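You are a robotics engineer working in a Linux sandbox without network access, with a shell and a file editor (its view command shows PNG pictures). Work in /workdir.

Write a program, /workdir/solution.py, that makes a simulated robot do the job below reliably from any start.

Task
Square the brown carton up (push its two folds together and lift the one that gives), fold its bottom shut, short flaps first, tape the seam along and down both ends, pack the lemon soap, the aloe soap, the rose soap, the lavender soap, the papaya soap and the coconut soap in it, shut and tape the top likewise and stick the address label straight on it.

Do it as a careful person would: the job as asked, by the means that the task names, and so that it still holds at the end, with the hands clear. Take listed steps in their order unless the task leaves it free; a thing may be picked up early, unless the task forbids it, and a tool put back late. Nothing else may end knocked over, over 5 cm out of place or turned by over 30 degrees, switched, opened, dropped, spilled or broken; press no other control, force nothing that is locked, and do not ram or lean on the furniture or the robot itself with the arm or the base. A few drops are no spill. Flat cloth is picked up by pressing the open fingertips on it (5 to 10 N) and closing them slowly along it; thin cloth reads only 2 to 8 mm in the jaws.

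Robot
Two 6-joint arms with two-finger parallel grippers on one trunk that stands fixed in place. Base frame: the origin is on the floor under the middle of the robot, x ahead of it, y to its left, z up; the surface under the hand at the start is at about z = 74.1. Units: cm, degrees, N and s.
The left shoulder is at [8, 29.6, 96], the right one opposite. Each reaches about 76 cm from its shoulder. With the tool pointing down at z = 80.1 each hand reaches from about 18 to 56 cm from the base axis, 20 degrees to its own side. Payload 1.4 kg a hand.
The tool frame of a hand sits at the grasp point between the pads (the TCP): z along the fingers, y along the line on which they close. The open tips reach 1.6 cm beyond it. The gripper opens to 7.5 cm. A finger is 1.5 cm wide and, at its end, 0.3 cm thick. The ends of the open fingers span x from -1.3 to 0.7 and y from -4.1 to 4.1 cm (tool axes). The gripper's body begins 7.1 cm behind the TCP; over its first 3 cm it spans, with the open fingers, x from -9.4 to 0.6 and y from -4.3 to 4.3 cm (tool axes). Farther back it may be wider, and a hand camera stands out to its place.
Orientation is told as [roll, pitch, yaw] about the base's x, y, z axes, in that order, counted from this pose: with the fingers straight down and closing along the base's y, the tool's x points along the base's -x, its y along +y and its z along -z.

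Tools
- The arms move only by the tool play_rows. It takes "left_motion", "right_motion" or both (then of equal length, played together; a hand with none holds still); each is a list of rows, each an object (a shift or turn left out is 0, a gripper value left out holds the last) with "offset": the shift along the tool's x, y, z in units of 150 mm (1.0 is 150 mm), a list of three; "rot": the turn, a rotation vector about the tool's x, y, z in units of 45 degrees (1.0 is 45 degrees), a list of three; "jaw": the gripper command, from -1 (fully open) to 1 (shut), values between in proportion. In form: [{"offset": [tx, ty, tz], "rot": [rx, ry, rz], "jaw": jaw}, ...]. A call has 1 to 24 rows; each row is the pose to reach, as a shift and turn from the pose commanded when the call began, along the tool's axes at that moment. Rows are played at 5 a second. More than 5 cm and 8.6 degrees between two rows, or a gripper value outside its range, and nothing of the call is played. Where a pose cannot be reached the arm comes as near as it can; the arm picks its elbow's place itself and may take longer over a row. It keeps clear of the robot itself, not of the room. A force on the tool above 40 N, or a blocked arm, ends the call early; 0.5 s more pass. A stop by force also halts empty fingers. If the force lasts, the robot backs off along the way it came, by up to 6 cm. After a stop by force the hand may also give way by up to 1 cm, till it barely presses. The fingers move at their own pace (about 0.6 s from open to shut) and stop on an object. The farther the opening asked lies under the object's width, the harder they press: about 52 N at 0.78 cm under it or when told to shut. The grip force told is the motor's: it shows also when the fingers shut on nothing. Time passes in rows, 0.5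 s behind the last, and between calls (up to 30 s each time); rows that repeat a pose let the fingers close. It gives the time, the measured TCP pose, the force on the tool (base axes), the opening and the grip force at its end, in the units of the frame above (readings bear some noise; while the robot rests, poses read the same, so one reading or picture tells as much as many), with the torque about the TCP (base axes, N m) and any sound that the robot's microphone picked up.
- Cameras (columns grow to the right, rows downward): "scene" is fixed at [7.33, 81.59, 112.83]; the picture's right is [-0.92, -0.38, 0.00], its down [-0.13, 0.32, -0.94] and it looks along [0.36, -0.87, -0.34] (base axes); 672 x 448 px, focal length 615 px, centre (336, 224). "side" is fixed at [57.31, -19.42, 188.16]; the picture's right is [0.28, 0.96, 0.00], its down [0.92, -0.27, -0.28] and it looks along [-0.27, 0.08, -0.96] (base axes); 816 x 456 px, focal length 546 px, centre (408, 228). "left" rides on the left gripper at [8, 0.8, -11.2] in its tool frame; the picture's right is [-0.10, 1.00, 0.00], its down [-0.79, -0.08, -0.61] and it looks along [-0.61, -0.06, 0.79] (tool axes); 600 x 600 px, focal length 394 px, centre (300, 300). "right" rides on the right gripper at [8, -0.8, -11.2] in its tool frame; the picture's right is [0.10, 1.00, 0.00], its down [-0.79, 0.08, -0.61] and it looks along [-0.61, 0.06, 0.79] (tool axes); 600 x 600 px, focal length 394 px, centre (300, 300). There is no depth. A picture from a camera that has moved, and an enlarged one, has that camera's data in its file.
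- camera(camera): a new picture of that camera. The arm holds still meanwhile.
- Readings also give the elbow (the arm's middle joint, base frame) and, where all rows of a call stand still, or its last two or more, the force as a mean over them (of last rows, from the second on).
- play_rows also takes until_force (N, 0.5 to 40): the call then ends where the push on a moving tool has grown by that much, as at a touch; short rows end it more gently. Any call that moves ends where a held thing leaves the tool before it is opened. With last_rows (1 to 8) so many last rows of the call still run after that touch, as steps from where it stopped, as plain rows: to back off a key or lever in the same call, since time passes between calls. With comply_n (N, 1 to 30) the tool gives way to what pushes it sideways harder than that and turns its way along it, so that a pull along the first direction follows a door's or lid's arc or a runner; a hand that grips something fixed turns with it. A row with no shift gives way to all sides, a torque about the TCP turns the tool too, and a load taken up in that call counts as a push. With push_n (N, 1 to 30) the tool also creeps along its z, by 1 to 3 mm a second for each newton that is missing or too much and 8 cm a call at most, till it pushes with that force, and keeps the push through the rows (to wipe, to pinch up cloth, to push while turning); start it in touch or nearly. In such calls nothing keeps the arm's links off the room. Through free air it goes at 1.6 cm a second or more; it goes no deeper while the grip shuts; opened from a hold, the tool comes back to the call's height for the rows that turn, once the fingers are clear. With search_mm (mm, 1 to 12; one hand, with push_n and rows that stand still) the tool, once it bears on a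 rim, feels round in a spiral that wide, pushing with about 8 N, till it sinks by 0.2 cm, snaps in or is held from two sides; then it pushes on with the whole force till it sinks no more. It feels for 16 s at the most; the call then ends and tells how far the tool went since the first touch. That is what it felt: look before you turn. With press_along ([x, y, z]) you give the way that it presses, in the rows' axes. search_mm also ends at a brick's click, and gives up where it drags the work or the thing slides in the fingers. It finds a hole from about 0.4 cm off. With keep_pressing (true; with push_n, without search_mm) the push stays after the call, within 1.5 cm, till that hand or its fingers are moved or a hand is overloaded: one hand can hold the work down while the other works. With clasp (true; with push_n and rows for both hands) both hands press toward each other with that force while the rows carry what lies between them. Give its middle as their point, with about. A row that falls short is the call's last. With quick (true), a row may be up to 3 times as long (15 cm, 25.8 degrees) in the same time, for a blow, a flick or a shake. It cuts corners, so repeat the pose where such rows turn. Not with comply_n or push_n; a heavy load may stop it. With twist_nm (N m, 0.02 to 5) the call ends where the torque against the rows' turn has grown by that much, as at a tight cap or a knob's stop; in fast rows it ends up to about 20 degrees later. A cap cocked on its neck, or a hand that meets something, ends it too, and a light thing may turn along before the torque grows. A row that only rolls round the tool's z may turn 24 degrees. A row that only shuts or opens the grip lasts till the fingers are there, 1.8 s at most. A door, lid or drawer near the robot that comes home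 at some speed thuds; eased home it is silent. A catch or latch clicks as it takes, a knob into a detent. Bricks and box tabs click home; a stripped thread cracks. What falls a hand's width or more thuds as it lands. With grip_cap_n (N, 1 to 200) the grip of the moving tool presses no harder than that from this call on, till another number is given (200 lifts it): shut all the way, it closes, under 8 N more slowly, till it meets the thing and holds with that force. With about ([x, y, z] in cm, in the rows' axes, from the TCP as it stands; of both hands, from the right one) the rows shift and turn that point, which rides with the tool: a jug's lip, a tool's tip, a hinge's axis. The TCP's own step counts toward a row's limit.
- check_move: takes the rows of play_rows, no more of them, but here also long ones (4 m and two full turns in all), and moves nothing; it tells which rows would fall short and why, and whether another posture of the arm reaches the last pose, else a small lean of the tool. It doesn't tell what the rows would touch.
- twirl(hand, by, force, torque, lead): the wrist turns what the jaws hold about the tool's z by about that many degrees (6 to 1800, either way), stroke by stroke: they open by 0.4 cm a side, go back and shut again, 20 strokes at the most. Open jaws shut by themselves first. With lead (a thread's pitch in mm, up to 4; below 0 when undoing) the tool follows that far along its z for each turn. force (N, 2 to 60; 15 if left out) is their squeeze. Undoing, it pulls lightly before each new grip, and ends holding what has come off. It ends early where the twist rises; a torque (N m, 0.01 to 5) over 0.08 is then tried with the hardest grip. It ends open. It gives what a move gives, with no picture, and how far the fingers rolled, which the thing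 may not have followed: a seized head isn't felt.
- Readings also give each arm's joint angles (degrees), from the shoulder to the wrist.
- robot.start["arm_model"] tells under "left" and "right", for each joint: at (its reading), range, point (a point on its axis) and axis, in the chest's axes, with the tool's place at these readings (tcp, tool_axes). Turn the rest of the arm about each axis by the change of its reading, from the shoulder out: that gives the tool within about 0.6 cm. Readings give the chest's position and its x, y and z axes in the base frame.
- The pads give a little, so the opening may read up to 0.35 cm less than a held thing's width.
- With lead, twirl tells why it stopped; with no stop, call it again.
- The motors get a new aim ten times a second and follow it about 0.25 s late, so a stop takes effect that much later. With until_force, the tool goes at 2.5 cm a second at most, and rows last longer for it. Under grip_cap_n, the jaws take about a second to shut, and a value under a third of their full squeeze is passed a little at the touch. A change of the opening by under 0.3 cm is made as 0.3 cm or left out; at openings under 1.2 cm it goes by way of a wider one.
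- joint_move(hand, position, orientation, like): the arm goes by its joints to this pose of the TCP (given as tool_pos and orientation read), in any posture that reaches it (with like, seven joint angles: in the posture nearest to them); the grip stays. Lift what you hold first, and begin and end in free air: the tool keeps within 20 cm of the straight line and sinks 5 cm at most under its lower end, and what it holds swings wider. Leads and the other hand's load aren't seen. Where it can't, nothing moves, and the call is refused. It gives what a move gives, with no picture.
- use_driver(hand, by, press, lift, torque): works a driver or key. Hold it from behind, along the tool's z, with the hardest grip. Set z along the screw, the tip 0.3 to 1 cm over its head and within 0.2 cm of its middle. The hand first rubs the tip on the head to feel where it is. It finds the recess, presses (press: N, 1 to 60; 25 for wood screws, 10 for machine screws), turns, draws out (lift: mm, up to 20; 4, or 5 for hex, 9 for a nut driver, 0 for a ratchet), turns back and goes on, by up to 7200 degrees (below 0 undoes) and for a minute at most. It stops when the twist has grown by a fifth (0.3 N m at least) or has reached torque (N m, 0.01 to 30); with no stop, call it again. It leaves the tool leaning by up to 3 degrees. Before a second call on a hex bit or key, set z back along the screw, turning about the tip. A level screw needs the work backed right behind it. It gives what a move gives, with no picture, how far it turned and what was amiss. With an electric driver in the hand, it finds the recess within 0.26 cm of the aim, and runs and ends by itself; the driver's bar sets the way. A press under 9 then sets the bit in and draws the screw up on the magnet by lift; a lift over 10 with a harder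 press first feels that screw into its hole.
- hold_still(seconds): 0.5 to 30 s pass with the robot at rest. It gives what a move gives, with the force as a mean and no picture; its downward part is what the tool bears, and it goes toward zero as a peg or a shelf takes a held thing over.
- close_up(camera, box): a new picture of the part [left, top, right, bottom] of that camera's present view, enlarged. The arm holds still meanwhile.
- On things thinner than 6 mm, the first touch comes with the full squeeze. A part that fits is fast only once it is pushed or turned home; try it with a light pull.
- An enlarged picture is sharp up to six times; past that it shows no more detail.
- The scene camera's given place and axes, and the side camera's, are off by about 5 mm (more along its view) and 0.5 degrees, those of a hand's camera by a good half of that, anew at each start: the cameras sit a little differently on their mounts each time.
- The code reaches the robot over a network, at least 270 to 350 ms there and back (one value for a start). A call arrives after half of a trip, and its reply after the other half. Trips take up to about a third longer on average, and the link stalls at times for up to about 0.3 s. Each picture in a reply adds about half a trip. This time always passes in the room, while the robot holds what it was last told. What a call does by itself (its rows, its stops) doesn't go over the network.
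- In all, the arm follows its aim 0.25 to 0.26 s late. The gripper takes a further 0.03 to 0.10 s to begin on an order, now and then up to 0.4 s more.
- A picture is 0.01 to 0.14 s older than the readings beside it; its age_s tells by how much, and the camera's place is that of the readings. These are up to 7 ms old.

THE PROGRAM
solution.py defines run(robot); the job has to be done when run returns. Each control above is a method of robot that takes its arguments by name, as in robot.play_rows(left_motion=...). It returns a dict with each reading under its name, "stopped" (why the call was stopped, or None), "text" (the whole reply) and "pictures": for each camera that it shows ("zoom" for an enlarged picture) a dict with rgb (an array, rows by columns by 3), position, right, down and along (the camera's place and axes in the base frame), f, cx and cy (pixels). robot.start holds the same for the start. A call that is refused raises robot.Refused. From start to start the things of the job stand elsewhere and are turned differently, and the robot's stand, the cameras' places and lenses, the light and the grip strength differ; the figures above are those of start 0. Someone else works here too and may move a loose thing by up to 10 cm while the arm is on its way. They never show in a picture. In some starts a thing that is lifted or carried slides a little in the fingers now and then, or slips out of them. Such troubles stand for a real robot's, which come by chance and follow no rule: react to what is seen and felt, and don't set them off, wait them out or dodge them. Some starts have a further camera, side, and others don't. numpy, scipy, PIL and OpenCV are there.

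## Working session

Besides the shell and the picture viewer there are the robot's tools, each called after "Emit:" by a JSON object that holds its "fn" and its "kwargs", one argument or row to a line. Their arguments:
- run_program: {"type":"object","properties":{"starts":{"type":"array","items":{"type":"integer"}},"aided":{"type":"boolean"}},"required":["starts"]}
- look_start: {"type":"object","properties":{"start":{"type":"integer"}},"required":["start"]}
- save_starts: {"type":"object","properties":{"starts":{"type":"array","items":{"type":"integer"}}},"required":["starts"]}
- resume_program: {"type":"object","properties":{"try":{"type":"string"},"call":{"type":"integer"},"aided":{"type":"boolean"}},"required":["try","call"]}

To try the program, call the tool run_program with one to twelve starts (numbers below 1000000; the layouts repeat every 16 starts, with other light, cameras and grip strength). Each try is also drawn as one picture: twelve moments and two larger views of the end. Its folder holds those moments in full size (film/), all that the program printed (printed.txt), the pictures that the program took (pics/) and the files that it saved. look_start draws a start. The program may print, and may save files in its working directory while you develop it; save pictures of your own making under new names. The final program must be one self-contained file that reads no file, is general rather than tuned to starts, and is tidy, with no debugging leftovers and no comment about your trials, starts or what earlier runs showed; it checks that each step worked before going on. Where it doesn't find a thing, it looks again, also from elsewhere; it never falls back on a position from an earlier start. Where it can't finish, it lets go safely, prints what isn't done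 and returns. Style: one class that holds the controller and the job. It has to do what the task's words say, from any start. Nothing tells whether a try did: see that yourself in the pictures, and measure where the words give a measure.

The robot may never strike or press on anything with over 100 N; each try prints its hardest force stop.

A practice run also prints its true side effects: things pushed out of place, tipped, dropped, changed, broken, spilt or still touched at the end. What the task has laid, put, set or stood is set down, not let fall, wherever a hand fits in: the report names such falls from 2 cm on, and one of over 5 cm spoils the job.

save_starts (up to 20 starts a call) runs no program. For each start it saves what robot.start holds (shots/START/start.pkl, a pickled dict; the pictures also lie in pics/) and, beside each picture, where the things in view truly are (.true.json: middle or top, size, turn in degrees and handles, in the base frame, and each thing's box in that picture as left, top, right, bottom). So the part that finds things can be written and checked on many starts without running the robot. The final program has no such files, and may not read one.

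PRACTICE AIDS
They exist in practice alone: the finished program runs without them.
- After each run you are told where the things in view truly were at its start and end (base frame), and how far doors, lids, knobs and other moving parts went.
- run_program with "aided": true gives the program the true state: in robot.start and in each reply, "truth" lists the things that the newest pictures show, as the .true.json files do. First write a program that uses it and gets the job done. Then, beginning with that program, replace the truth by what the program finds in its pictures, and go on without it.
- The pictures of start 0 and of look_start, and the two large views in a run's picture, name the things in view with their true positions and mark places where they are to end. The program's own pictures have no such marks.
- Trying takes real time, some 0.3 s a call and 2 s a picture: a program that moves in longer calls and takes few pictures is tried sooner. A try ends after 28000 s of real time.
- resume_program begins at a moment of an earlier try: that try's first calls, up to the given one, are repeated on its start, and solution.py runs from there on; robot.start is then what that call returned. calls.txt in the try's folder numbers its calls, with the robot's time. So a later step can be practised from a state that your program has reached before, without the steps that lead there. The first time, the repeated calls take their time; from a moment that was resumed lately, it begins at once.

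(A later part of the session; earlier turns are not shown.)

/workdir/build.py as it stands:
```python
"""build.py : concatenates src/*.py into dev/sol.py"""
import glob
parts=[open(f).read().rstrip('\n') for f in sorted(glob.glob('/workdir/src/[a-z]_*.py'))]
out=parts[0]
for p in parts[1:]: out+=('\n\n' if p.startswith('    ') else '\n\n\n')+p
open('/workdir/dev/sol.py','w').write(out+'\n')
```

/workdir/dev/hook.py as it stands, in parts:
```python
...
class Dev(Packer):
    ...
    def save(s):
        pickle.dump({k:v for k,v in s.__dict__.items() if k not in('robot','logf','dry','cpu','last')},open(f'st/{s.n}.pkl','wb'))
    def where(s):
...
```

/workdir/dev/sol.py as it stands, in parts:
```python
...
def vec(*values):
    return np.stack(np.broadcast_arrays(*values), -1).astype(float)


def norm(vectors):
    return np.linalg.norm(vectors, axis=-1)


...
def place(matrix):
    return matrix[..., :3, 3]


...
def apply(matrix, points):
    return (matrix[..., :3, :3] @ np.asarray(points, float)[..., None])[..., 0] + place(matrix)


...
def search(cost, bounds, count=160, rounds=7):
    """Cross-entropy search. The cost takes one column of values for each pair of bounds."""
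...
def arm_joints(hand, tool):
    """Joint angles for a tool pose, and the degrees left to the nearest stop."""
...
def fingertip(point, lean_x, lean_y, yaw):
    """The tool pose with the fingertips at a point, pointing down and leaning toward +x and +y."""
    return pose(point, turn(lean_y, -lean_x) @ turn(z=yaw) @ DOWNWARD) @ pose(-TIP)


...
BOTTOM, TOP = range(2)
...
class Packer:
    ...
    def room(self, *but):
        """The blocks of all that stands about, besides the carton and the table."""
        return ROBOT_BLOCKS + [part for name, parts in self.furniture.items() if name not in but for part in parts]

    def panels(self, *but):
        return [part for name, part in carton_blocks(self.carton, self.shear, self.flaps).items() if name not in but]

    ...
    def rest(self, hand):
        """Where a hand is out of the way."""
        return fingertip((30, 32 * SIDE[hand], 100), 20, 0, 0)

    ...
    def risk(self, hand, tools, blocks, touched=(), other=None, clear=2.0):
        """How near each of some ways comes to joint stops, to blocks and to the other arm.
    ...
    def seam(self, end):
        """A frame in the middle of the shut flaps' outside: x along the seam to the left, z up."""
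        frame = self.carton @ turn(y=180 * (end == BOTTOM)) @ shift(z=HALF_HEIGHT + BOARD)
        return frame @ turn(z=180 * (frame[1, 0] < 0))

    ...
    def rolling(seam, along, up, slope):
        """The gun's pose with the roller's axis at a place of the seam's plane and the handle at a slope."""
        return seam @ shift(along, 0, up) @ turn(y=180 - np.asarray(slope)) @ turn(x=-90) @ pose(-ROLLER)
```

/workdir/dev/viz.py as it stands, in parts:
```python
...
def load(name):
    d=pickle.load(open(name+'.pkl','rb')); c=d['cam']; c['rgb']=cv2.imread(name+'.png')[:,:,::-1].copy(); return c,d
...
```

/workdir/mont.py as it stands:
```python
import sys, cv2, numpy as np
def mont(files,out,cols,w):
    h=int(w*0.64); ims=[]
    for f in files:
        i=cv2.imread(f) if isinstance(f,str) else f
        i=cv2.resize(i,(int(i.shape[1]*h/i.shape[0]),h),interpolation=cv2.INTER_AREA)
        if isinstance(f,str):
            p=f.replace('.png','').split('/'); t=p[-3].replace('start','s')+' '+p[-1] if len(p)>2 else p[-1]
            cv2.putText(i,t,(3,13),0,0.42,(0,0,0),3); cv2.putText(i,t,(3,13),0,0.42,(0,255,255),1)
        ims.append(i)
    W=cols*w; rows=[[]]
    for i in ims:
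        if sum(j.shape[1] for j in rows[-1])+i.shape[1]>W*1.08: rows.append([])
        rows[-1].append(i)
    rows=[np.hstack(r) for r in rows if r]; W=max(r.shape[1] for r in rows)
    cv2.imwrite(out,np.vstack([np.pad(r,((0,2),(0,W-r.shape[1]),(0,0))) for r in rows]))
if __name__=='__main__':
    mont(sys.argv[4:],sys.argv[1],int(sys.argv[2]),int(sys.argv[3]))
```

```bash
cd /workdir && for f in src/*.py; do echo "#### $f"; cat $f; done | head -c 29000
```

```text
#### src/a_geometry.py
"""Squares a carton up, tapes its bottom, packs six soaps, tapes its top and labels it.

Units are cm, degrees and N. Poses are 4 x 4 matrices in the base frame. The geometry
functions also take stacks of values, so that many candidate motions are rated at once.
"""
import cv2
import numpy as np
from scipy.optimize import least_squares
from scipy.spatial.transform import Rotation

X, Y, Z = np.eye(3)


# Geometry

def vec(*values):
    return np.stack(np.broadcast_arrays(*values), -1).astype(float)


def norm(vectors):
    return np.linalg.norm(vectors, axis=-1)


def unit(vectors):
    return vectors / np.maximum(norm(vectors), 1e-12)[..., None]


def sind(angle):
    return np.sin(np.radians(angle))


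def cosd(angle):
    return np.cos(np.radians(angle))


def atan2d(y, x):
    return np.degrees(np.arctan2(y, x))


def wrap(angle, period=360.0):
    return (angle + period / 2) % period - period / 2


def mix(a, b, share):
    return a + (b - a) * np.clip(share, 0, 1)


def from_rotvec(degrees):
    degrees = np.asarray(degrees, float)
    return Rotation.from_rotvec(np.radians(degrees).reshape(-1, 3)).as_matrix().reshape(degrees.shape + (3,))


def rotvec(matrix):
    turns = Rotation.from_matrix(matrix[..., :3, :3].reshape(-1, 3, 3)).as_rotvec()
    return np.degrees(turns).reshape(matrix.shape[:-2] + (3,))


def pose(position=(0, 0, 0), axes=np.eye(3)):
    position = np.asarray(position, float)
    matrix = np.zeros(np.broadcast_shapes(position.shape[:-1], axes.shape[:-2]) + (4, 4))
    matrix[..., :3, :3], matrix[..., :3, 3], matrix[..., 3, 3] = axes[..., :3, :3], position, 1
    return matrix


def shift(x=0, y=0, z=0):
    return pose(vec(x, y, z))


def turn(x=0, y=0, z=0):
    """A turn by this rotation vector."""
    return pose(axes=from_rotvec(vec(x, y, z)))


def place(matrix):
    return matrix[..., :3, 3]


def heading(matrix, axis=0):
    return atan2d(matrix[..., 1, axis], matrix[..., 0, axis])


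def inverse(matrix):
    return np.linalg.inv(matrix)


def apply(matrix, points):
    return (matrix[..., :3, :3] @ np.asarray(points, float)[..., None])[..., 0] + place(matrix)


def blend(a, b, share):
    axes = a[:3, :3] @ from_rotvec(share * rotvec(inverse(a) @ b))
    return pose(place(a) + share * (place(b) - place(a)), axes)


def apart(a, b):
    """Distance and angle between two poses."""
    return norm(place(a) - place(b)), norm(rotvec(inverse(a) @ b))


def block(frame, xs, ys, zs):
    """A cuboid between these bounds of a frame, as its middle's pose and its half sizes."""
    bounds = np.array([xs, ys, zs], float)
    return frame @ pose(bounds.mean(1)), np.ptp(bounds, axis=1) / 2


def block_gaps(points, blocks):
    """Signed distance of each point of some point sets from the nearest block."""
    points = np.swapaxes(points, -1, -2).astype(np.float32)
    gaps = np.full(points.shape[:-2] + points.shape[-1:], 99, np.float32)
    for middle, half in blocks:
        back = inverse(middle).astype(np.float32)
        over = np.abs(back[..., :3, :3] @ points + back[..., :3, 3:]) - half[:, None].astype(np.float32)
        gaps = np.minimum(gaps, np.sqrt((np.maximum(over, 0) ** 2).sum(-2)) + np.minimum(over.max(-2), 0))
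    return gaps


def search(cost, bounds, count=160, rounds=7):
    """Cross-entropy search. The cost takes one column of values for each pair of bounds."""
    random = np.random.default_rng(0)
    low, high = np.array(bounds, float).T
    trials = random.uniform(low, high, (2 * count, len(low)))
    trials[0] = (low + high) / 2
    for _ in range(rounds):
        costs = cost(*trials.T[:, :, None])
        elite = trials[np.argsort(costs)[:count // 10]]
        spread = elite.std(0) + (high - low) / 100
        trials = np.clip(random.normal(elite[random.integers(4, size=count)], 0.7 * spread), low, high)
        trials[:4] = elite[:4]
    return elite[0], costs.min()
#### src/b_arm.py
# The arms

SIDE = {"left": 1.0, "right": -1.0}
OTHER = {"left": "right", "right": "left"}
DOWNWARD = turn(y=180)
JOINT_RANGE = np.array([[-148, 173], [-88, 118], [2, 175], [-88, 88], [2, 178], [-118, 118]], float)
JOINT_STIFFNESS = vec(80, 80, 80, 10, 10, 10)
UPPER_ARM, FOREARM, FOREARM_BEND, WRIST_LINK = 26.4, 25.22, 13.76, 7.4
KNUCKLE = vec(-4.4, 0, -16.63)
TIP = vec(-0.3, 0, 1.6)
WIDE_OPEN = 7.5
NO_BALLS = np.zeros((0, 4))
FINGER_BALLS = np.array([
    [0.1, 0.2, 1.1, 0.5], [-1, 0.2, 1.1, 0.5], [0, 0.4, -0.5, 0.6], [-2.2, 0.4, -0.5, 0.6],
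    [-0.2, 0.7, -2.1, 0.8], [-3.3, 0.7, -2.1, 0.8], [-0.4, 0.9, -3.8, 1], [-2.8, 0.9, -3.8, 1],
    [-5.1, 0.9, -3.8, 1], [-0.7, 1.2, -5.8, 1.3], [-4.2, 1.2, -5.8, 1.3], [-7.8, 1.2, -5.8, 1.3]])
PALM_BALLS = np.array(
    [[x, y, -8.8, 2.1] for x in (-1.1, -4.4, -7.7) for y in (-2.6, 2.6)]
    + [[-1.1, 0, -8.8, 2], [-7.7, 0, -10, 2.3], [-4.4, 0, -12.5, 3.2], [-4.4, 0, -16.6, 3.4]]
    + [[x, 0, -12.8, 0.9] for x in (1, 3.5, 6)] + [[8.7, 0, -12, 1.8]])


def arm_joints(hand, tool):
    """Joint angles for a tool pose, and the degrees left to the nearest stop."""
    side = SIDE[hand]
    x, y, z = np.moveaxis(apply(tool, KNUCKLE) - vec(6, 30 * side, 96), -1, 0)
    local = turn(z=-atan2d(y, x)) @ tool @ DOWNWARD
    pitch = atan2d(local[..., 0, 2], local[..., 2, 2])
    roll = -np.degrees(np.arcsin(np.clip(local[..., 1, 2], -1, 1)))
    spin = atan2d(local[..., 1, 0], local[..., 1, 1])
    out, up = np.hypot(x, y) - 2 + WRIST_LINK * sind(pitch), z + WRIST_LINK * cosd(pitch)
    stretch = (out**2 + up**2 - UPPER_ARM**2 - FOREARM**2) / (2 * UPPER_ARM * FOREARM)
    bend = np.degrees(np.arccos(np.clip(stretch, -1, 1)))
    q2 = atan2d(out, up) - atan2d(FOREARM * sind(bend), UPPER_ARM + FOREARM * cosd(bend))
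    q3 = bend + FOREARM_BEND
    joints = vec(-side * atan2d(y, x), q2, q3, wrap(pitch + 180 - q2 - q3), 90 + side * roll, side * spin)
    return joints, np.minimum(joint_margin(joints), (0.985 - stretch) * 150)


def joint_margin(joints):
    return np.minimum(joints - JOINT_RANGE[:, 0], JOINT_RANGE[:, 1] - joints).min(-1)


def arm_chain(hand, joints):
    """The tool pose, and points along the upper arm, the forearm and the wrist."""
    side = SIDE[hand]
    q1, q2, q3, q4, q5, q6 = np.moveaxis(joints, -1, 0)

    def along(angle):
        return vec(sind(angle) * cosd(q1), -side * sind(angle) * sind(q1), cosd(angle))

    shoulder = vec(6, 30 * side, 96) + 2 * along(90)
    wrist = shoulder + UPPER_ARM * along(q2) + FOREARM * along(q2 + q3 - FOREARM_BEND)
    knuckle = wrist + WRIST_LINK * along(q2 + q3 + q4)
    axes = turn(z=-side * q1) @ turn(y=q2 + q3 + q4 - 180) @ turn(x=side * (q5 - 90)) @ turn(z=side * q6)
    links = [shoulder + length * along(q2) for length in (13, 20, 26)]
    links += [wrist - length * along(q2 + q3) for length in (0, 4, 8, 12, 16, 21)]
    links.append(knuckle + 6 * along(q2 + q3 + q4 - 90))
    return pose(knuckle, axes @ DOWNWARD) @ pose(-KNUCKLE), np.stack(links, -2)


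def arm_balls(hand, joints, opening, load=NO_BALLS):
    """Centres and radii of balls that cover an arm, with their distances from the fingertips."""
    tool, links = arm_chain(hand, joints)
    finger = FINGER_BALLS + vec(0, opening / 2, 0, 0)
    balls = np.r_[finger, finger * vec(1, -1, 1, 1), PALM_BALLS, load]
    centres = balls[:, :3] @ np.swapaxes(tool[..., :3, :3], -1, -2) + place(tool)[..., None, :]
    count = links.shape[-2]
    return (np.concatenate([centres, links], -2), np.r_[balls[:, 3], [3.8] * count],
            np.r_[np.abs(balls[:, 2] - TIP[2]), [20] * count])


def pressing(hand, tool, force, point=TIP):
    """The command under which the soft arm, held at this pose, exerts a force at a point of the tool."""
    joints = arm_joints(hand, tool)[0]
    here = apply(arm_chain(hand, joints)[0], point)
    nudged = apply(arm_chain(hand, joints[..., None, :] + 0.01 * np.eye(6))[0], point)
    levers = (nudged - here[..., None, :]) / 100 / np.radians(0.01)
    torques = (levers * np.asarray(force, float)[..., None, :]).sum(-1)
    return arm_chain(hand, joints + np.degrees(torques / JOINT_STIFFNESS))[0]


def fingertip(point, lean_x, lean_y, yaw):
    """The tool pose with the fingertips at a point, pointing down and leaning toward +x and +y."""
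    return pose(point, turn(lean_y, -lean_x) @ turn(z=yaw) @ DOWNWARD) @ pose(-TIP)
#### src/c_things.py
# The things. The carton's frame lies in its middle: x along the long walls, z toward the top.

LENGTH, WIDTH, HALF_HEIGHT, FLAP, BOARD = 22.0, 16.0, 5.1, 8.0, 0.36
FRONT, LEFT, BACK, RIGHT = range(4)
BOTTOM, TOP = range(2)
ROBOT_BLOCKS = [block(pose(), (-10, 14), (-42, 42), (84.5, 89.5)), block(pose(), (-2.5, 2.5), (-2.5, 2.5), (89, 200))]


def wall_frame(wall, shear=90):
    """A frame in the middle of a wall's inner face: x along it, y into the carton."""
    x, y, yaw = ((WIDTH / 2 * cosd(shear), -WIDTH / 2 * sind(shear), 0), (LENGTH / 2, 0, 180 - shear))[wall % 2]
    return turn(z=180 * (wall // 2)) @ shift(x, y) @ turn(z=yaw)


def flap_frame(wall, end, angle, shear=90):
    """A frame on a flap's crease: x along it, y toward the flap's inner side, z to its free edge."""
    crease = HALF_HEIGHT - BOARD * (wall % 2)
    return wall_frame(wall, shear) @ turn(y=180 * (end == BOTTOM)) @ shift(z=crease) @ turn(x=-angle)


def half_span(wall):
    return (LENGTH, WIDTH)[wall % 2] / 2


def carton_blocks(carton, shear, flaps):
    """The walls by their number, and the flaps by end and wall."""
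    blocks = {}
    for wall in range(4):
        half = half_span(wall)
        blocks[wall] = block(carton @ wall_frame(wall, shear), (-half, half), (-BOARD, 0), (-HALF_HEIGHT, HALF_HEIGHT))
        for end in (BOTTOM, TOP):
            frame = carton @ flap_frame(wall, end, flaps[end][wall], shear)
            blocks[end, wall] = block(frame, (BOARD - half, half - BOARD), (-BOARD, 0), (0, FLAP))
    return blocks


# The gun's frame lies in its handle: x toward the roller, z up as it lies on its side.

ROLL, ROLLER, ROLLER_RADIUS, GUN_WEIGHT = vec(12.5, 2.5, 0), vec(23.3, -3.25, 0), 1.25, 4.3
GUN_BALLS = np.array([[*ROLL + 3 * vec(cosd(angle), sind(angle), 0), 3] for angle in range(0, 360, 60)]
                     + [[-4.5, 0, 0, 1.8], [5, 0, 0, 1.8], [19, -1.5, 0, 2.5], [22.8, -2.6, -1.5, 1.4], [22.8, -2.6, 1.5, 1.4]])


def gun_grasp(along, lean, reverse=False):
    return shift(along, 0, -0.4) @ turn(y=180 - lean) @ turn(z=180 * reverse)


def gun_blocks(gun):
    return [block(gun, (-6, 7), (-1.1, 1.1), (-3, 1.6)), block(gun, (7, 24.5), (-4.5, 8), (-3, 3))]
#### src/e_control.py
class Packer:
    """The controller and the job."""

    def __init__(self, robot):
        self.robot = robot
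        self.at, self.force, self.width = {}, {}, {}
        self.read(robot.start)
        self.aim = dict(self.at)
        self.opening = {hand: WIDE_OPEN for hand in SIDE}
        self.load = {hand: NO_BALLS for hand in SIDE}
        self.table = None
        self.carton, self.shear, self.flaps = None, 2.0, np.zeros((2, 4))
        self.furniture = {}

    # Talking to the robot

    def call(self, name, **arguments):
        reply = getattr(self.robot, name)(**arguments)
        self.read(reply)
        return reply

    def read(self, reply):
        for hand in SIDE:
            if hand + "_tool_pos" in reply:
                axes = Rotation.from_euler("xyz", reply[hand + "_orientation"], degrees=True).as_matrix()
                self.at[hand] = pose(reply[hand + "_tool_pos"], axes) @ DOWNWARD
                self.force[hand] = np.array(reply.get(hand + "_mean force", reply[hand + "_ft_force"]))
                self.width[hand] = reply[hand + "_gripper_width"]

    def play(self, paths, **options):
        """Plays one pose a row for each hand. Tells whether they got to the end."""
        for hand, path in paths.items():
            if arm_joints(hand, np.array(path))[1].min() < 0:
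                raise RuntimeError(f"the {hand} arm can't reach that far")
        for first in range(0, max(map(len, paths.values())), 24):
            parts = {hand: np.array(path[first:first + 24]) for hand, path in paths.items()}
            motions = {}
            for hand, part in parts.items():
                steps = inverse(self.aim[hand]) @ part
                jaw = 1 - 2 * self.opening[hand] / WIDE_OPEN
                motions[hand + "_motion"] = [{"offset": offset.tolist(), "rot": rot.tolist(), "jaw": float(jaw)}
                                             for offset, rot in zip(place(steps) / 15, rotvec(steps) / 45)]
            reply = self.call("play_rows", **motions, **options)
            if reply["stopped"] or "out of reach" in reply["text"]:
                self.aim.update({hand: self.at[hand] for hand in paths})
                return False
            self.aim.update({hand: part[-1] for hand, part in parts.items()})
        return True

    def move(self, ways, step=2.5, bend=6.0, rest=0, **options):
        """Goes in straight lines through the poses given for each hand, by so many cm and degrees a row."""
        ways = {hand: [self.aim[hand], *np.reshape(way, (-1, 4, 4))] for hand, way in ways.items()}
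        paths = {hand: [] for hand in ways}
        for leg in range(max(map(len, ways.values())) - 1):
            ends = {hand: (way + [way[-1]] * (leg + 1))[leg:leg + 2] for hand, way in ways.items()}
            rows = max(1, int(np.ceil(np.max([np.divide(apart(*pair), (step, bend)) for pair in ends.values()]))))
            for hand, pair in ends.items():
                paths[hand] += [blend(*pair, (row + 1) / rows) for row in range(rows)]
        return self.play({hand: path + path[-1:] * rest for hand, path in paths.items()}, **options)

    def settle(self, goals, within=0.25, most=3.0, tries=3):
        """Makes up for the arms' softness: aims beyond the goals, by so many cm at most, till the hands are there."""
        for _ in range(tries):
            aims = {}
            for hand, goal in goals.items():
                distance, angle = apart(goal, self.at[hand])
                if distance > within or angle > 6 * within:
                    wanted, got, aimed = arm_joints(hand, np.array([goal, self.at[hand], self.aim[hand]]))[0]
                    beyond = arm_chain(hand, aimed + wanted - got)[0]
                    aims[hand] = blend(goal, beyond, min(1.0, most / max(apart(goal, beyond)[0], 0.01)))
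            if not aims or not self.move(aims, step=1.0):
                break

    def grip(self, hand, opening):
        self.opening[hand] = opening
        self.play({hand: [self.aim[hand]] * 5})
        return self.width[hand]

    def wait(self, seconds):
        self.call("hold_still", seconds=seconds)

    # Keeping clear

    def room(self, *but):
        """The blocks of all that stands about, besides the carton and the table."""
        return ROBOT_BLOCKS + [part for name, parts in self.furniture.items() if name not in but for part in parts]

    def panels(self, *but):
        return [part for name, part in carton_blocks(self.carton, self.shear, self.flaps).items() if name not in but]

    def top(self):
        return block(pose(), (0, 150), (-150, 150), (self.table - 30, self.table))

    def rest(self, hand):
        """Where a hand is out of the way."""
        return fingertip((30, 32 * SIDE[hand], 100), 20, 0, 0)

    def balls(self, hand, tool=None):
        joints = arm_joints(hand, self.at[hand] if tool is None else tool)[0]
        return arm_balls(hand, joints, self.opening[hand], self.load[hand])

    def risk(self, hand, tools, blocks, touched=(), other=None, clear=2.0):
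        """How near each of some ways comes to joint stops, to blocks and to the other arm.

        The fingertips may meet the touched blocks. The other hand stays, unless its way is given.
        """
        margin = arm_joints(hand, tools)[1]
        centres, radii, depths = self.balls(hand, tools)
        lack = np.maximum(clear + radii - block_gaps(centres, blocks),
                          np.minimum(clear, depths / 3 - 1.2) + radii - block_gaps(centres, touched))
        theirs, their_radii, _ = self.balls(OTHER[hand], other)
        squares = ((centres**2).sum(-1)[..., None] + (theirs**2).sum(-1)[..., None, :]
                   - 2 * centres @ np.swapaxes(theirs, -1, -2))
        between = (np.sqrt(np.abs(squares).astype(np.float32)) - their_radii.astype(np.float32)).min(-1)
        lack = np.maximum(np.maximum(lack, clear + 1 + radii - between), 0)
        short = np.maximum(12 - margin, 0)
        return (lack.max(-1)**2 + (lack**2).sum(-1) / 8 + (short / 5)**2 + 50 * (margin < 2)).sum(-1)

    def travel(self, hand, goal, opening=None, blocks=None):
        """Takes a hand through free air to a pose, round whatever is in the way."""
        blocks = self.room() + self.panels() + [self.top()] if blocks is None else blocks
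        self.opening[hand] = self.opening[hand] if opening is None else opening
        start, end = arm_joints(hand, np.array([self.aim[hand], goal]))[0]

        def way(detour, count):
            share = np.linspace(0, 1, count)[:, None]
            joints = (mix(start, end, share) + np.sin(np.pi * share) * vec(*detour[:6])
                      + np.sin(2 * np.pi * share) * vec(*detour[6:]))
            low, high = np.minimum(start, end), np.maximum(start, end)
            limits = np.minimum(JOINT_RANGE[:, 0] + [4, 4, 30, 4, 8, 4], low), np.maximum(JOINT_RANGE[:, 1] - 8, high)
            return arm_chain(hand, np.clip(joints, *limits))[0]

        def cost(*detour):
            tools = way(detour, 22)
            length = norm(np.diff(place(tools), axis=-2)).sum(-1)
            return self.risk(hand, tools[:, 1:-1], blocks, clear=3) * (length + 10) / 50 + norm(vec(*detour))[:, 0] / 15

        detour = np.zeros(12)
        if cost(*detour[:, None, None])[0] > 1.5:
            detour = search(cost, [(-size, size) for size in (30, 40, 40, 45, 30, 30, 15, 20, 20, 20, 15, 15)], 80, 9)[0]
        tools = way(detour, 300)
        length, angle = apart(tools[:-1], tools[1:])
        rows = np.cumsum(np.maximum(length / 3.6, angle / 7.2))
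        ends = np.searchsorted(rows, np.linspace(0, rows[-1], int(rows[-1]) + 2)[1:-1])
        if not self.play({hand: [*tools[ends + 1], goal]}):
            raise RuntimeError(f"the {hand} hand was stopped on its way")
#### src/h_flaps.py
    # Flaps

    def plan_pinch(self, hand, end, wall, cartons, shears, angles, other=None):
        """The best grip on a flap, in the flap's frame, for taking it through these states of the carton."""
        flaps = self.flaps.tolist()
        flaps[end][wall] = angles
        panels = carton_blocks(cartons, shears, flaps)
        del panels[end, wall]
        frames = cartons @ flap_frame(wall, end, angles, shears)

        def grasp(along, lean, flip):
            return shift(along, -BOARD / 2, 6.2) @ turn(y=180 + lean) @ turn(z=180 * (flip > 0))

        def cost(along, lean, flip):
            tools = frames @ grasp(along, lean, flip)
            above = frames[0] @ shift(z=5) @ grasp(along, lean, flip)
            return (self.risk(hand, tools, self.room(), list(panels.values()), other)
                    + self.risk(hand, above, self.room()) + np.abs(lean[:, 0]) / 60)

        values, risk = search(cost, [(3 - half_span(wall), half_span(wall) - 3), (-70, 70), (-1, 1)])
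        self.log('pinch', wall, values, round(risk, 1))
        return grasp(*values)

    def take_flap(self, hand, end, wall, grasp):
        frame = self.carton @ flap_frame(wall, end, self.flaps[end, wall], self.shear)
        self.travel(hand, frame @ shift(z=5) @ grasp, 6)
        self.move({hand: frame @ grasp}, step=1.5)
        self.settle({hand: frame @ grasp}, within=0.5, tries=1)
        return self.grip(hand, 0) > 0.12

    def leave_flap(self, hand):
        self.aim[hand] = self.at[hand]
        self.grip(hand, 4)
        self.move({hand: shift(z=2) @ self.aim[hand] @ shift(z=-5)})

    def share_out(self, walls):
        """Which hand takes which of two opposite walls."""
        leftward = [place(self.carton @ wall_frame(wall))[1] for wall in walls]
        return {"left": walls[np.argmax(leftward)], "right": walls[np.argmin(leftward)]}

    def plan_folds(self, end, walls, track, along=4):
        """The ways on which both hands bend two flaps in. The track's points lie inward and up from the creases."""
        inward, up = np.array(track, float).T
        flaps = self.flaps.tolist()
        for wall in walls.values():
            flaps[end][wall] = np.maximum(atan2d(inward, up) + 7, self.flaps[end, wall])
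        share = np.linspace(0, 1, len(track))
        ways, alongs = {}, (-along, along)
        for hand in ("right", "left"):
            panels = carton_blocks(self.carton, self.shear, flaps)
            touched = [panels.pop((end, wall)) for wall in walls.values()]
            crease = self.carton @ flap_frame(walls[hand], end, 0, self.shear)
            faces = (self.carton @ flap_frame(walls[hand], end, flaps[end][walls[hand]], self.shear))[:, :3, 1]
            middle = half_span(walls[hand] + 1)
            blocks = self.room() + list(panels.values())
            if not ways:
                blocks.append(block(crease, (-4, 4), (middle + 1, middle + 9), (0, 22)))
            reach = place(self.carton) - vec(6, 30 * SIDE[hand], 0)

            def way(along, *values):
                lean_x, lean_y, yaw = (mix(a, a + b, share) for a, b in zip(values[:3], values[3:]))
                return fingertip(apply(crease, vec(along, inward, up)), lean_x, lean_y, atan2d(reach[1], reach[0]) + yaw)

            def cost(*values):
                tools = way(*values)
                risk = self.risk(hand, tools, blocks, touched, ways.get(OTHER[hand], self.rest(OTHER[hand])), 1.5)
                glancing = np.maximum(0.35 - (tools[..., :3, 2] * faces).sum(-1), 0).max(-1)
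                return risk + 20 * glancing + norm(vec(*values[4:]))[:, 0] / 30 + np.abs(values[0][:, 0]) / 10

            values, risk = search(cost, [alongs] + [(-size, size) for size in (45, 45, 105, 25, 25, 15)])
            self.log('fold', hand, values, round(risk, 1))
            ways[hand], alongs = way(*values), (-values[0], -values[0])
        return ways

    def push(self, end, walls, ways):
        """Moves both hands along ways while they push as hard as the flaps will push back."""
        aims = {}
        for hand, wall in walls.items():
            crease = self.carton @ flap_frame(wall, end, 0, self.shear)
            _, inward, up = apply(inverse(crease) @ ways[hand], TIP).T
            angle = atan2d(inward, up) + 5
            force = np.interp(angle, [20, 40, 150], [0, 1.6, 3]) * half_span(wall) / np.hypot(inward, up)
            aims[hand] = pressing(hand, ways[hand], vec(0, force * cosd(angle), -force * sind(angle)) @ crease[:3, :3].T)
        return self.move(aims, step=1.2)

    def crease_short_flaps(self, end, hold=15):
        self.opening.update(left=0, right=0)
        walls = self.share_out((LEFT, RIGHT))
        track = [(1, 10), (1, 6), (3.5, 5), (5, 2.5), (5, 0), (4.5, -2), (3.5, -3.5), (2, -4.5)]
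        ways = self.plan_folds(end, walls, track)
        for hand in ("right", "left"):
            self.travel(hand, ways[hand][0])
        self.push(end, walls, ways)
        self.shot('scene', tag='bent')
        self.wait(hold)
        self.move({hand: [*way[:3:-1], shift(z=9) @ way[3]] for hand, way in ways.items()})
        self.flaps[end, [LEFT, RIGHT]] = 80
        self.wait(1)
        self.shot('side', tag='free', take=True)

    def bend_flap(self, hand, end, wall, angle, hold=3):
        self.opening[hand] = 0
        first = self.flaps[end, wall]
        grasp = self.plan_pinch(hand, end, wall, self.carton, self.shear, np.linspace(first, angle, 5))
        self.take_flap(hand, end, wall, grasp)
        self.move({hand: self.carton @ flap_frame(wall, end, np.linspace(first, angle, 13), self.shear) @ grasp}, bend=7.5)
        self.shot('scene', tag='bent')
        self.wait(hold)
        self.flaps[end, wall] = 0.57 * angle
        self.move({hand: self.carton @ flap_frame(wall, end, np.linspace(angle, 0.57 * angle, 6), self.shear) @ grasp})
        self.leave_flap(hand)
        self.shot('side', tag='free', take=True)

    def crease_long_flaps(self, end, hold=10):
        self.opening.update(left=0, right=0)
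        walls = self.share_out((FRONT, BACK))
        ways = self.plan_folds(end, walls, [(1, 10), (1, 6), (3.5, 5), (5, 2.5), (5.5, 0)], 6)
        self.travel("left", ways["left"][0])
        self.travel("right", ways["right"][0])
        self.push(end, walls, ways)
        self.shot('scene', tag='bent')
        self.wait(hold)
        self.move({hand: shift(z=8) @ way[3] for hand, way in ways.items()})
        self.flaps[end, [FRONT, BACK]] = 55
        self.shot('side', tag='free', take=True)

    def seam(self, end):
        """A frame in the middle of the shut flaps' outside: x along the seam to the left, z up."""
        frame = self.carton @ turn(y=180 * (end == BOTTOM)) @ shift(z=HALF_HEIGHT + BOARD)
        return frame @ turn(z=180 * (frame[1, 0] < 0))

    def hold_flaps(self, end, along=4, lean=45, force=15):
        """The open left hand presses both long flaps down."""
        seam = self.seam(end)
        tool = seam @ fingertip((along, 0, 0.5), -lean, 0, 180)
        self.travel("left", shift(z=7) @ tool, WIDE_OPEN)
        self.settle({"left": shift(z=7) @ tool})
        self.move({"left": [shift(z=3) @ tool, pressing("left", tool, -force * Z)]}, step=1.2)
        self.flaps[end] = 90
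        return tool
#### src/i_tape.py
    # The tape gun

    def take_gun(self, grasp):
        tool = self.gun @ grasp
        self.travel("right", shift(z=8) @ tool, 6)
        self.move({"right": tool}, step=1.5)
        self.settle({"right": tool})
        self.grip("right", 0)
        self.grasp = grasp
        self.load["right"] = np.c_[apply(inverse(grasp), GUN_BALLS[:, :3]), GUN_BALLS[:, 3]]
        del self.furniture["gun"]

    def bearing(self, guns, force=(0, 0, 0)):
        """The commands that hold the gun at these poses while its roller presses with a force."""
        tools = guns @ self.grasp
        lifted = pressing("right", tools, GUN_WEIGHT * Z, apply(inverse(self.grasp), ROLL - vec(1, 1, 0)))
        pressed = pressing("right", tools, force, apply(inverse(self.grasp), ROLLER))
        return arm_chain("right", sum(sign * arm_joints("right", poses)[0] for sign, poses in ((1, lifted), (1, pressed), (-1, tools))))[0]

    def lay_gun(self, gun):
        self.move({"right": self.bearing(shift(z=2.5) @ gun)})
        self.move({"right": [self.bearing(gun), gun @ self.grasp]}, step=0.8)
        self.gun = self.at["right"] @ inverse(self.grasp)
        self.aim["right"] = self.at["right"]
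        self.grip("right", 6)
        self.move({"right": shift(z=8) @ self.aim["right"]})
        self.load["right"] = NO_BALLS
        self.furniture["gun"] = gun_blocks(self.gun)

    def turn_gun(self, goal):
        self.take_gun(gun_grasp(2, 15))
        self.move({"right": self.bearing(shift(z=2.5) @ self.gun)}, step=1.2)
        self.lay_gun(goal)

    @staticmethod
    def rolling(seam, along, up, slope):
        """The gun's pose with the roller's axis at a place of the seam's plane and the handle at a slope."""
        return seam @ shift(along, 0, up) @ turn(y=180 - np.asarray(slope)) @ turn(x=-90) @ pose(-ROLLER)
```

```bash
cd /workdir && sed -i "s/if k not in('robot','logf','dry','cpu','last')/if k not in('robot','logf','dry','cpu','last','log')/" dev/hook.py && python3 dev/dry.py 9 | tail -20; cat dev/dry.py; cat solution.py; cat last.sh
```

```text
139 [-13.6  -7.  110.    0.    0. ] roller [-14.7  -1.4  -5. ] slope 107 axis [-1.6 -3.6] F [ 0.6  0.  -6.3] 
141 [-12.6  -5.5 110.    3.    1. ] roller [-8.4 -0.  -2.5] slope 115 axis [-4.6 -2.5] F [ 0.6  0.  -6.3] 
143 [-12.6  -4.  110.    6.    1. ] roller [-3.6  1.7  0.3] slope 124 axis [-7.3 -1.1] F [ 0.6  0.  -6.3] 
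145 [-12.6  -2.5 125.    6.    1. ] roller [-4.3  2.3  3.8] slope 140 axis [-7.2 -1.3] F [ 0.6  0.  -6.3] 
147 [-12.6  -1.  135.   10.    1. ] roller [-2.3  4.2  9.8] slope 159 axis [-10.2  -1.4] F [ 0.6  0.  -6.3] 
149 [-12.6  -2.  100.    5.    1. ] roller [-5.6  0.4  0.9] slope 109 axis [-6.4 -2.1] F [ 0.6  0.  -6.3] 
151 [-12.6  -0.5  92.    4.    1. ] roller [-8.  -1.   2.1] slope 97 axis [-5.3 -3.5] F [ 0.6  0.  -6.3] 
153 [-12.2   0.9  90.    2.    0. ] roller [-10.9  -1.7   3.4] slope 90 axis [-3.1 -4.1] F [ 0.6  0.  -6.3] 
155 [-11.4   1.2  88.    1.   -3. ] roller [-10.9  -0.7   2.1] slope 88 axis [-1.3 -1.5] F [ 0.6  0.  -6.3] 
157 [-9.9  1.2 80.   1.  -6. ] roller [-8.1  1.4 -0.4] slope 83 axis [-0.9  3. ] F [ 0.6  0.  -6.3] 
159 [-7.4  1.2 72.   1.  -6. ] roller [-5.7  1.5 -0.7] slope 75 axis [-1.1  3.3] F [ 0.6  0.  -6.3] 
161 [-5.4  1.2 65.   1.  -6. ] roller [-3.8  1.1 -0.5] slope 67 axis [-1.2  2.7] F [ 0.6  0.  -6.3] 
start 9 took 0.1
"""dry.py START : run exp.py against a fake robot (commands are reached exactly); prints the log"""
import sys, os, json, glob, pickle, time, numpy as np
sys.path.insert(0,'/workdir/dev'); sys.dont_write_bytecode=True
os.makedirs('/workdir/tmp/dry',exist_ok=True); os.chdir('/workdir/tmp/dry')
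from hook import *
def start(i):
    i%=16
    st=pickle.load(open(f'/workdir/shots/{i}/start.pkl','rb')); T={}
    for f in glob.glob(f'/workdir/shots/{i}/pics/*.true.json'):
        for t in json.load(open(f))['things']: T[t['name']]=t
    l=T['address label']; yaw=l['yaw']+90
    T['red tape gun']=dict(name='red tape gun',yaw=yaw,tilt=0,centre=[0,0,0],handles=[apply(pose(l['centre'],turn(z=yaw)),(-11.2,12,-4.6)).tolist()])
    st['truth']=list(T.values()); st['dry']=True
    class R:
        start=st
        def __getattr__(s,n): return lambda **k: dict(text='',stopped=None)
    return R()
if __name__=='__main__':
    import exp
    for a in sys.argv[1:]:
        t=time.time(); exp.run(start(int(a))); print('start',a,'took',round(time.time()-t,1))
import sys; sys.path.insert(0,'/workdir/dev'); sys.dont_write_bytecode=True
def run(robot):
    import exp, shutil, traceback
    shutil.copy('/workdir/dev/exp.py','exp_copy.py')
    exp.run(robot)
#!/bin/bash
# last.sh COLS W [glob] : print logs of the newest run (all its starts), montage its shots into tmp/m.png
n=$(ls /workdir/runs | tail -1 | cut -d_ -f1)
for d in /workdir/runs/${n}_*; do echo $d; sed -E 's/ [a-z]+f=-?0(\.[0-9])?\b//g; s/ kw=[0-9.]+//' $d/log.txt | cut -c1-${CUT:-230} | grep -E "${G:-.}"; grep -A30 Traceback $d/printed.txt | tail -5; done
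python3 /workdir/mont.py /workdir/tmp/m.png ${1:-3} ${2:-600} /workdir/runs/${n}_*/im/*${3}*.png
```

Emit:
{"fn": "resume_program", "kwargs": {
  "try": "041_start9",
  "call": 137,
  "aided": true
}}

```text
start 9: the program ran to its end; ended at 358 s after 20 calls; force stops 0; side effects: pc gun is still touched; soap carton back bottom is still touched; soap carton front bottom is still touched; picture: runs/043_start9/film.png
truly, at the start (base frame, cm): brown carton middle [39.3, -3.3, 74.2], turned -87.0 degrees; lemon soap middle [47.9, 20.5, 76.7], turned 42.0 degrees; brown carton inside top [34.9, -3.5, 82.4], turned -87.0 degrees; aloe soap middle [54.1, 26.2, 76.7], turned 42.0 degrees; rose soap middle [40.7, 28.4, 76.7], turned 42.0 degrees; lavender soap middle [46.9, 34.0, 76.7], turned 42.0 degrees; papaya soap middle [33.5, 36.3, 76.7], turned 42.0 degrees; coconut soap middle [39.7, 41.9, 76.7], turned 42.0 degrees; address label middle [46.0, -53.9, 82.6], turned -87.0 degrees; brown carton left bottom flap middle [30.4, -0.7, 74.9], turned to 0.0 degrees (shut 90.0, open 0.0); brown carton front bottom flap middle [30.2, -3.7, 74.2], turned to 0.0 degrees (shut 90.0, open 0.0); soap board middle [44.2, 30.8, 74.6], turned 42.0 degrees; brown carton left wall middle [39.2, -0.2, 74.9], turned to 2.0 degrees (shut 90.0, open 0.0); brown carton back bottom flap middle [31.1, -19.7, 75.2], turned to 0.0 degrees (shut 90.0, open 0.0); brown carton left top flap middle [47.9, 0.2, 74.9], turned to 0.0 degrees (shut 90.0, open 0.0); brown carton back wall middle [40.2, -19.2, 75.2], turned to 178.0 degrees (shut 90.0, open 0.0)
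truly, at the end (base frame, cm): brown carton middle [28.5, -14.5, 87.2], turned -47.0 degrees; lemon soap middle [47.9, 20.5, 76.7], turned 42.0 degrees; brown carton inside top [34.5, -8.9, 91.6], turned -47.0 degrees; aloe soap middle [54.1, 26.2, 76.7], turned 42.0 degrees; rose soap middle [40.7, 28.4, 76.7], turned 42.0 degrees; lavender soap middle [46.9, 34.0, 76.7], turned 42.0 degrees; papaya soap middle [33.5, 36.3, 76.7], turned 42.0 degrees; coconut soap middle [39.7, 41.9, 76.7], turned 42.0 degrees; address label middle [46.1, -53.9, 82.6], turned -87.0 degrees; brown carton left bottom flap middle [29.6, -3.6, 91.5], turned to 94.4 degrees (shut 90.0, open 0.0); red tape gun middle [36.5, -11.6, 108.7], turned -46.0 degrees; brown carton front bottom flap middle [31.5, -11.7, 92.2], turned to 90.3 degrees (shut 90.0, open 0.0); brown carton left wall middle [26.9, -0.6, 87.2], turned to 90.5 degrees (shut 90.0, open 0.0); brown carton back bottom flap middle [37.4, -6.0, 92.3], turned to 89.3 degrees (shut 90.0, open 0.0); brown carton back wall middle [40.4, -3.3, 87.2], turned to 89.5 degrees (shut 90.0, open 0.0); brown carton right bottom flap middle [39.2, -14.1, 91.8], turned to 90.0 degrees (shut 90.0, open 0.0)
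truly, parts that move: brown carton left bottom flap turns from 90 (shut) to 0 (open) degrees: 0 at the start, 0 to 94.4 on the way, 94.4 at the end; brown carton front bottom flap turns from 90 (shut) to 0 (open) degrees: 0 at the start, 0 to 90.3 on the way, 90.3 at the end; brown carton left wall turns from 90 (shut) to 0 (open) degrees: 2 at the start, 2 to 90.5 on the way, 90.5 at the end; brown carton back bottom flap turns from 90 (shut) to 0 (open) degrees: 0 at the start, 0 to 89.3 on the way, 89.3 at the end; brown carton left top flap turns from 90 (shut) to 0 (open) degrees: 0 at the start, 0 to 0 on the way, 0 at the end; brown carton back wall turns from 90 (shut) to 0 (open) degrees: 178 at the start, 89.5 to 178 on the way, 89.5 at the end; brown carton right bottom flap turns from 90 (shut) to 0 (open) degrees: 90 at the start, 90 to 90 on the way, 90 at the end
```

```bash
cd /workdir && ./last.sh 4 420
```

```text
/workdir/runs/043_start9
139 [-13.6  -7.  110.    0.    0. ] roller [-13.8  -1.3  -5.4] slope 111 axis [ 0.3 -5.7] F [-1.3 -0.7 -3.8] 
141 [-12.6  -5.5 110.    3.    1. ] roller [-12.6  -0.3  -4.7] slope 110 axis [ 0.2 -2. ] F [-2.8  0.3 -5.7] 
143 [-12.6  -4.  110.    6.    1. ] roller [-12.6  -0.1  -3.4] slope 110 axis [ 0.9 -1.1] F [-5.2 -0.5 -4.1] heard: rip, rip
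145 [-12.6  -2.  100.    5.    1. ] roller [-12.6  -0.3  -0.5] slope 101 axis [-3. -3.] F [-6.1 -1.5 -4.7] heard: rip
147 [-12.6  -0.5  92.    4.    1. ] roller [-6.7  0.2  1.4] slope 101 axis [-3.6 -1.6] F [-1.2 -0.8 -3.1] heard: rip
149 [-12.2   0.9  90.    2.    0. ] roller [-8.8  0.1  1.4] slope 96 axis [ 2.1 -0.6] F [-0.   0.6 -4.5] 
151 [-11.4   1.2  88.    1.   -3. ] roller [-9.1  0.8  1.5] slope 93 axis [-2.7 -0.3] F [-0.2  0.3 -2.2] 
153 [-9.9  1.2 80.   1.  -6. ] roller [-8.3  1.   1.3] slope 83 axis [-2.4  0.1] F [-0.8  0.2  3.1] heard: rip
155 [-7.4  1.2 72.   1.  -6. ] roller [-6.5  1.   1.4] slope 74 axis [-2.5  1. ] F [-1.3 -1.   1. ] heard: rip
157 [-5.4  1.2 65.   1.  -6. ] roller [-4.4  0.7  1.3] slope 66 axis [-1. -0.] F [ 0.3 -0.6  2.2] heard: rip
```

View /workdir/tmp/m.png

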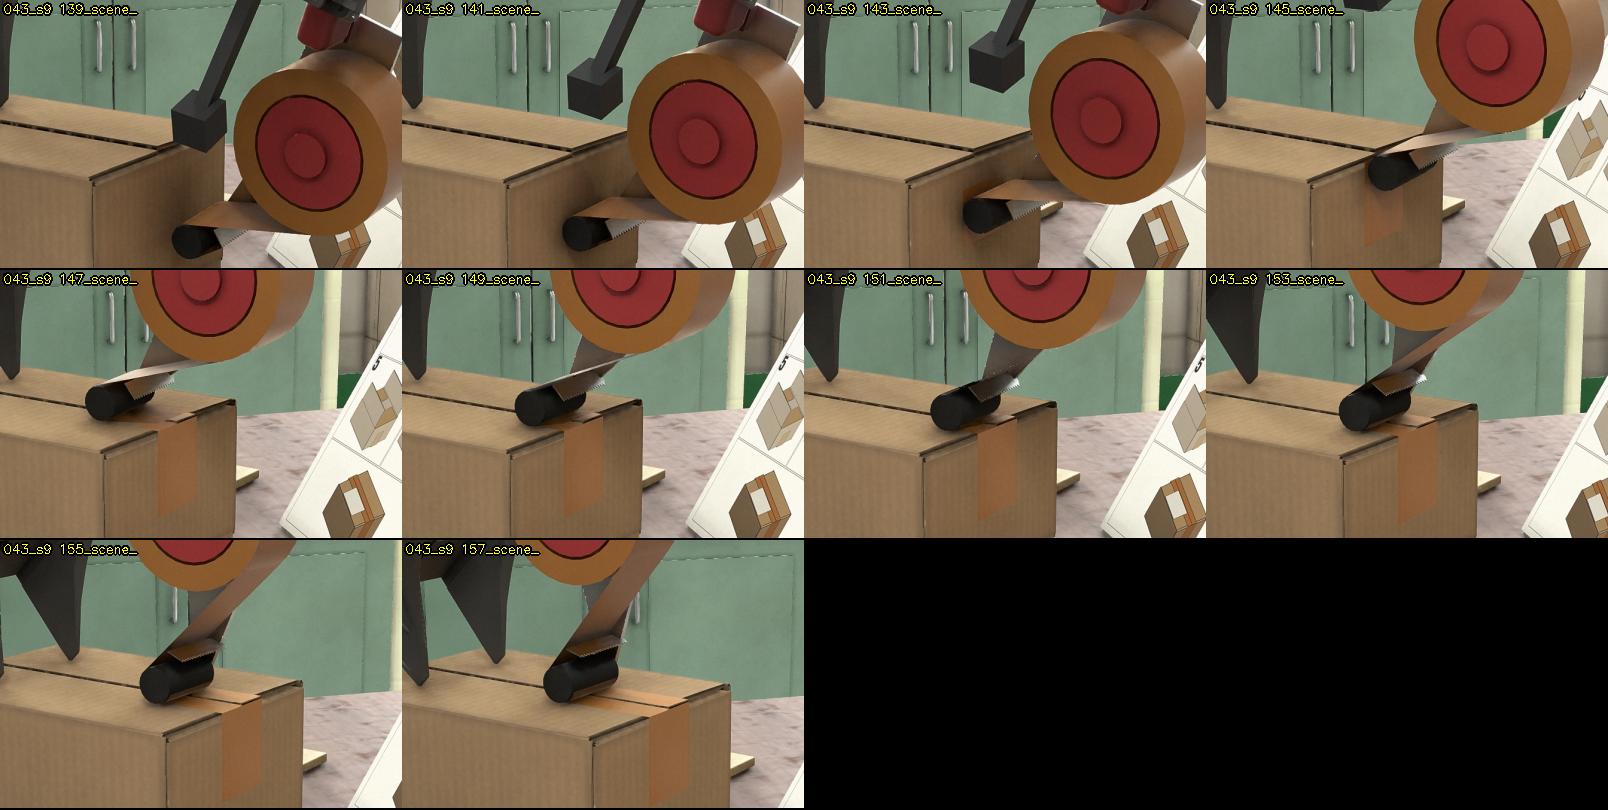

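```bash
cd /workdir
cat > dev/exp.py <<'E'
from hook import *
def run(robot):
    s=Dev(robot,('043_start9',157))
    s.carton,s.shear,s.flaps=pickle.load(open('/workdir/runs/043_start9/im/157_scene_.pkl','rb'))['carton']
    S=s.seam(BOTTOM); E=11.36; r=1.25
    log=s.log
    guns=s.rolling(S,*np.array([(-4,r,65),(0,r,55),(5,r,45),(10,r,38),(E+r,0,35),(E+r,-5,35),(E+r+1,-5,65)]).T)
    tools=guns@s.grasp
    log('right',arm_joints('right',tools)[1],s.risk('right',tools[:,None],s.room(),other=s.rest('left')),place(tools)[-2])
    def hold(x,y,a,b,c): return fingertip(apply(S,vec(x,y,0)),a,b,c)
    for ys in ((5.5,7),(-7,-5.5)):
        def cost(*v):
            t=hold(*v)+0*tools
            return s.risk('left',t,s.room(),s.panels(),tools,3)+norm(vec(v[2],v[3]))[:,0]/20
        v,c=search(cost,[(-6,8),ys,(-50,50),(-50,50),(-150,60)])
        log(v,c,arm_joints('left',hold(*v)))
E
python3 dev/dry.py 9
```

```text
right [54.4 49.1 30.9 20.7 17.  17.  37.9] [ 0.   0.   0.2 32.  59.3 60.3  0. ] [ 16.   11.1 101.8]
[ -5.8   5.6 -29.3 -50.  -22. ] 116.71315671219563 (array([41.7, 64.5, 36.3, 61.9, 33.8, 29. ]), 9.224775419115794)
[  8.   -7.  -17.  -28.4  60. ] 1.7046134951770338 (array([25.6, 28.9, 88.9, 65.6, 57.1, 84.5]), 22.352458565003644)
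start 9 took 0.9
```

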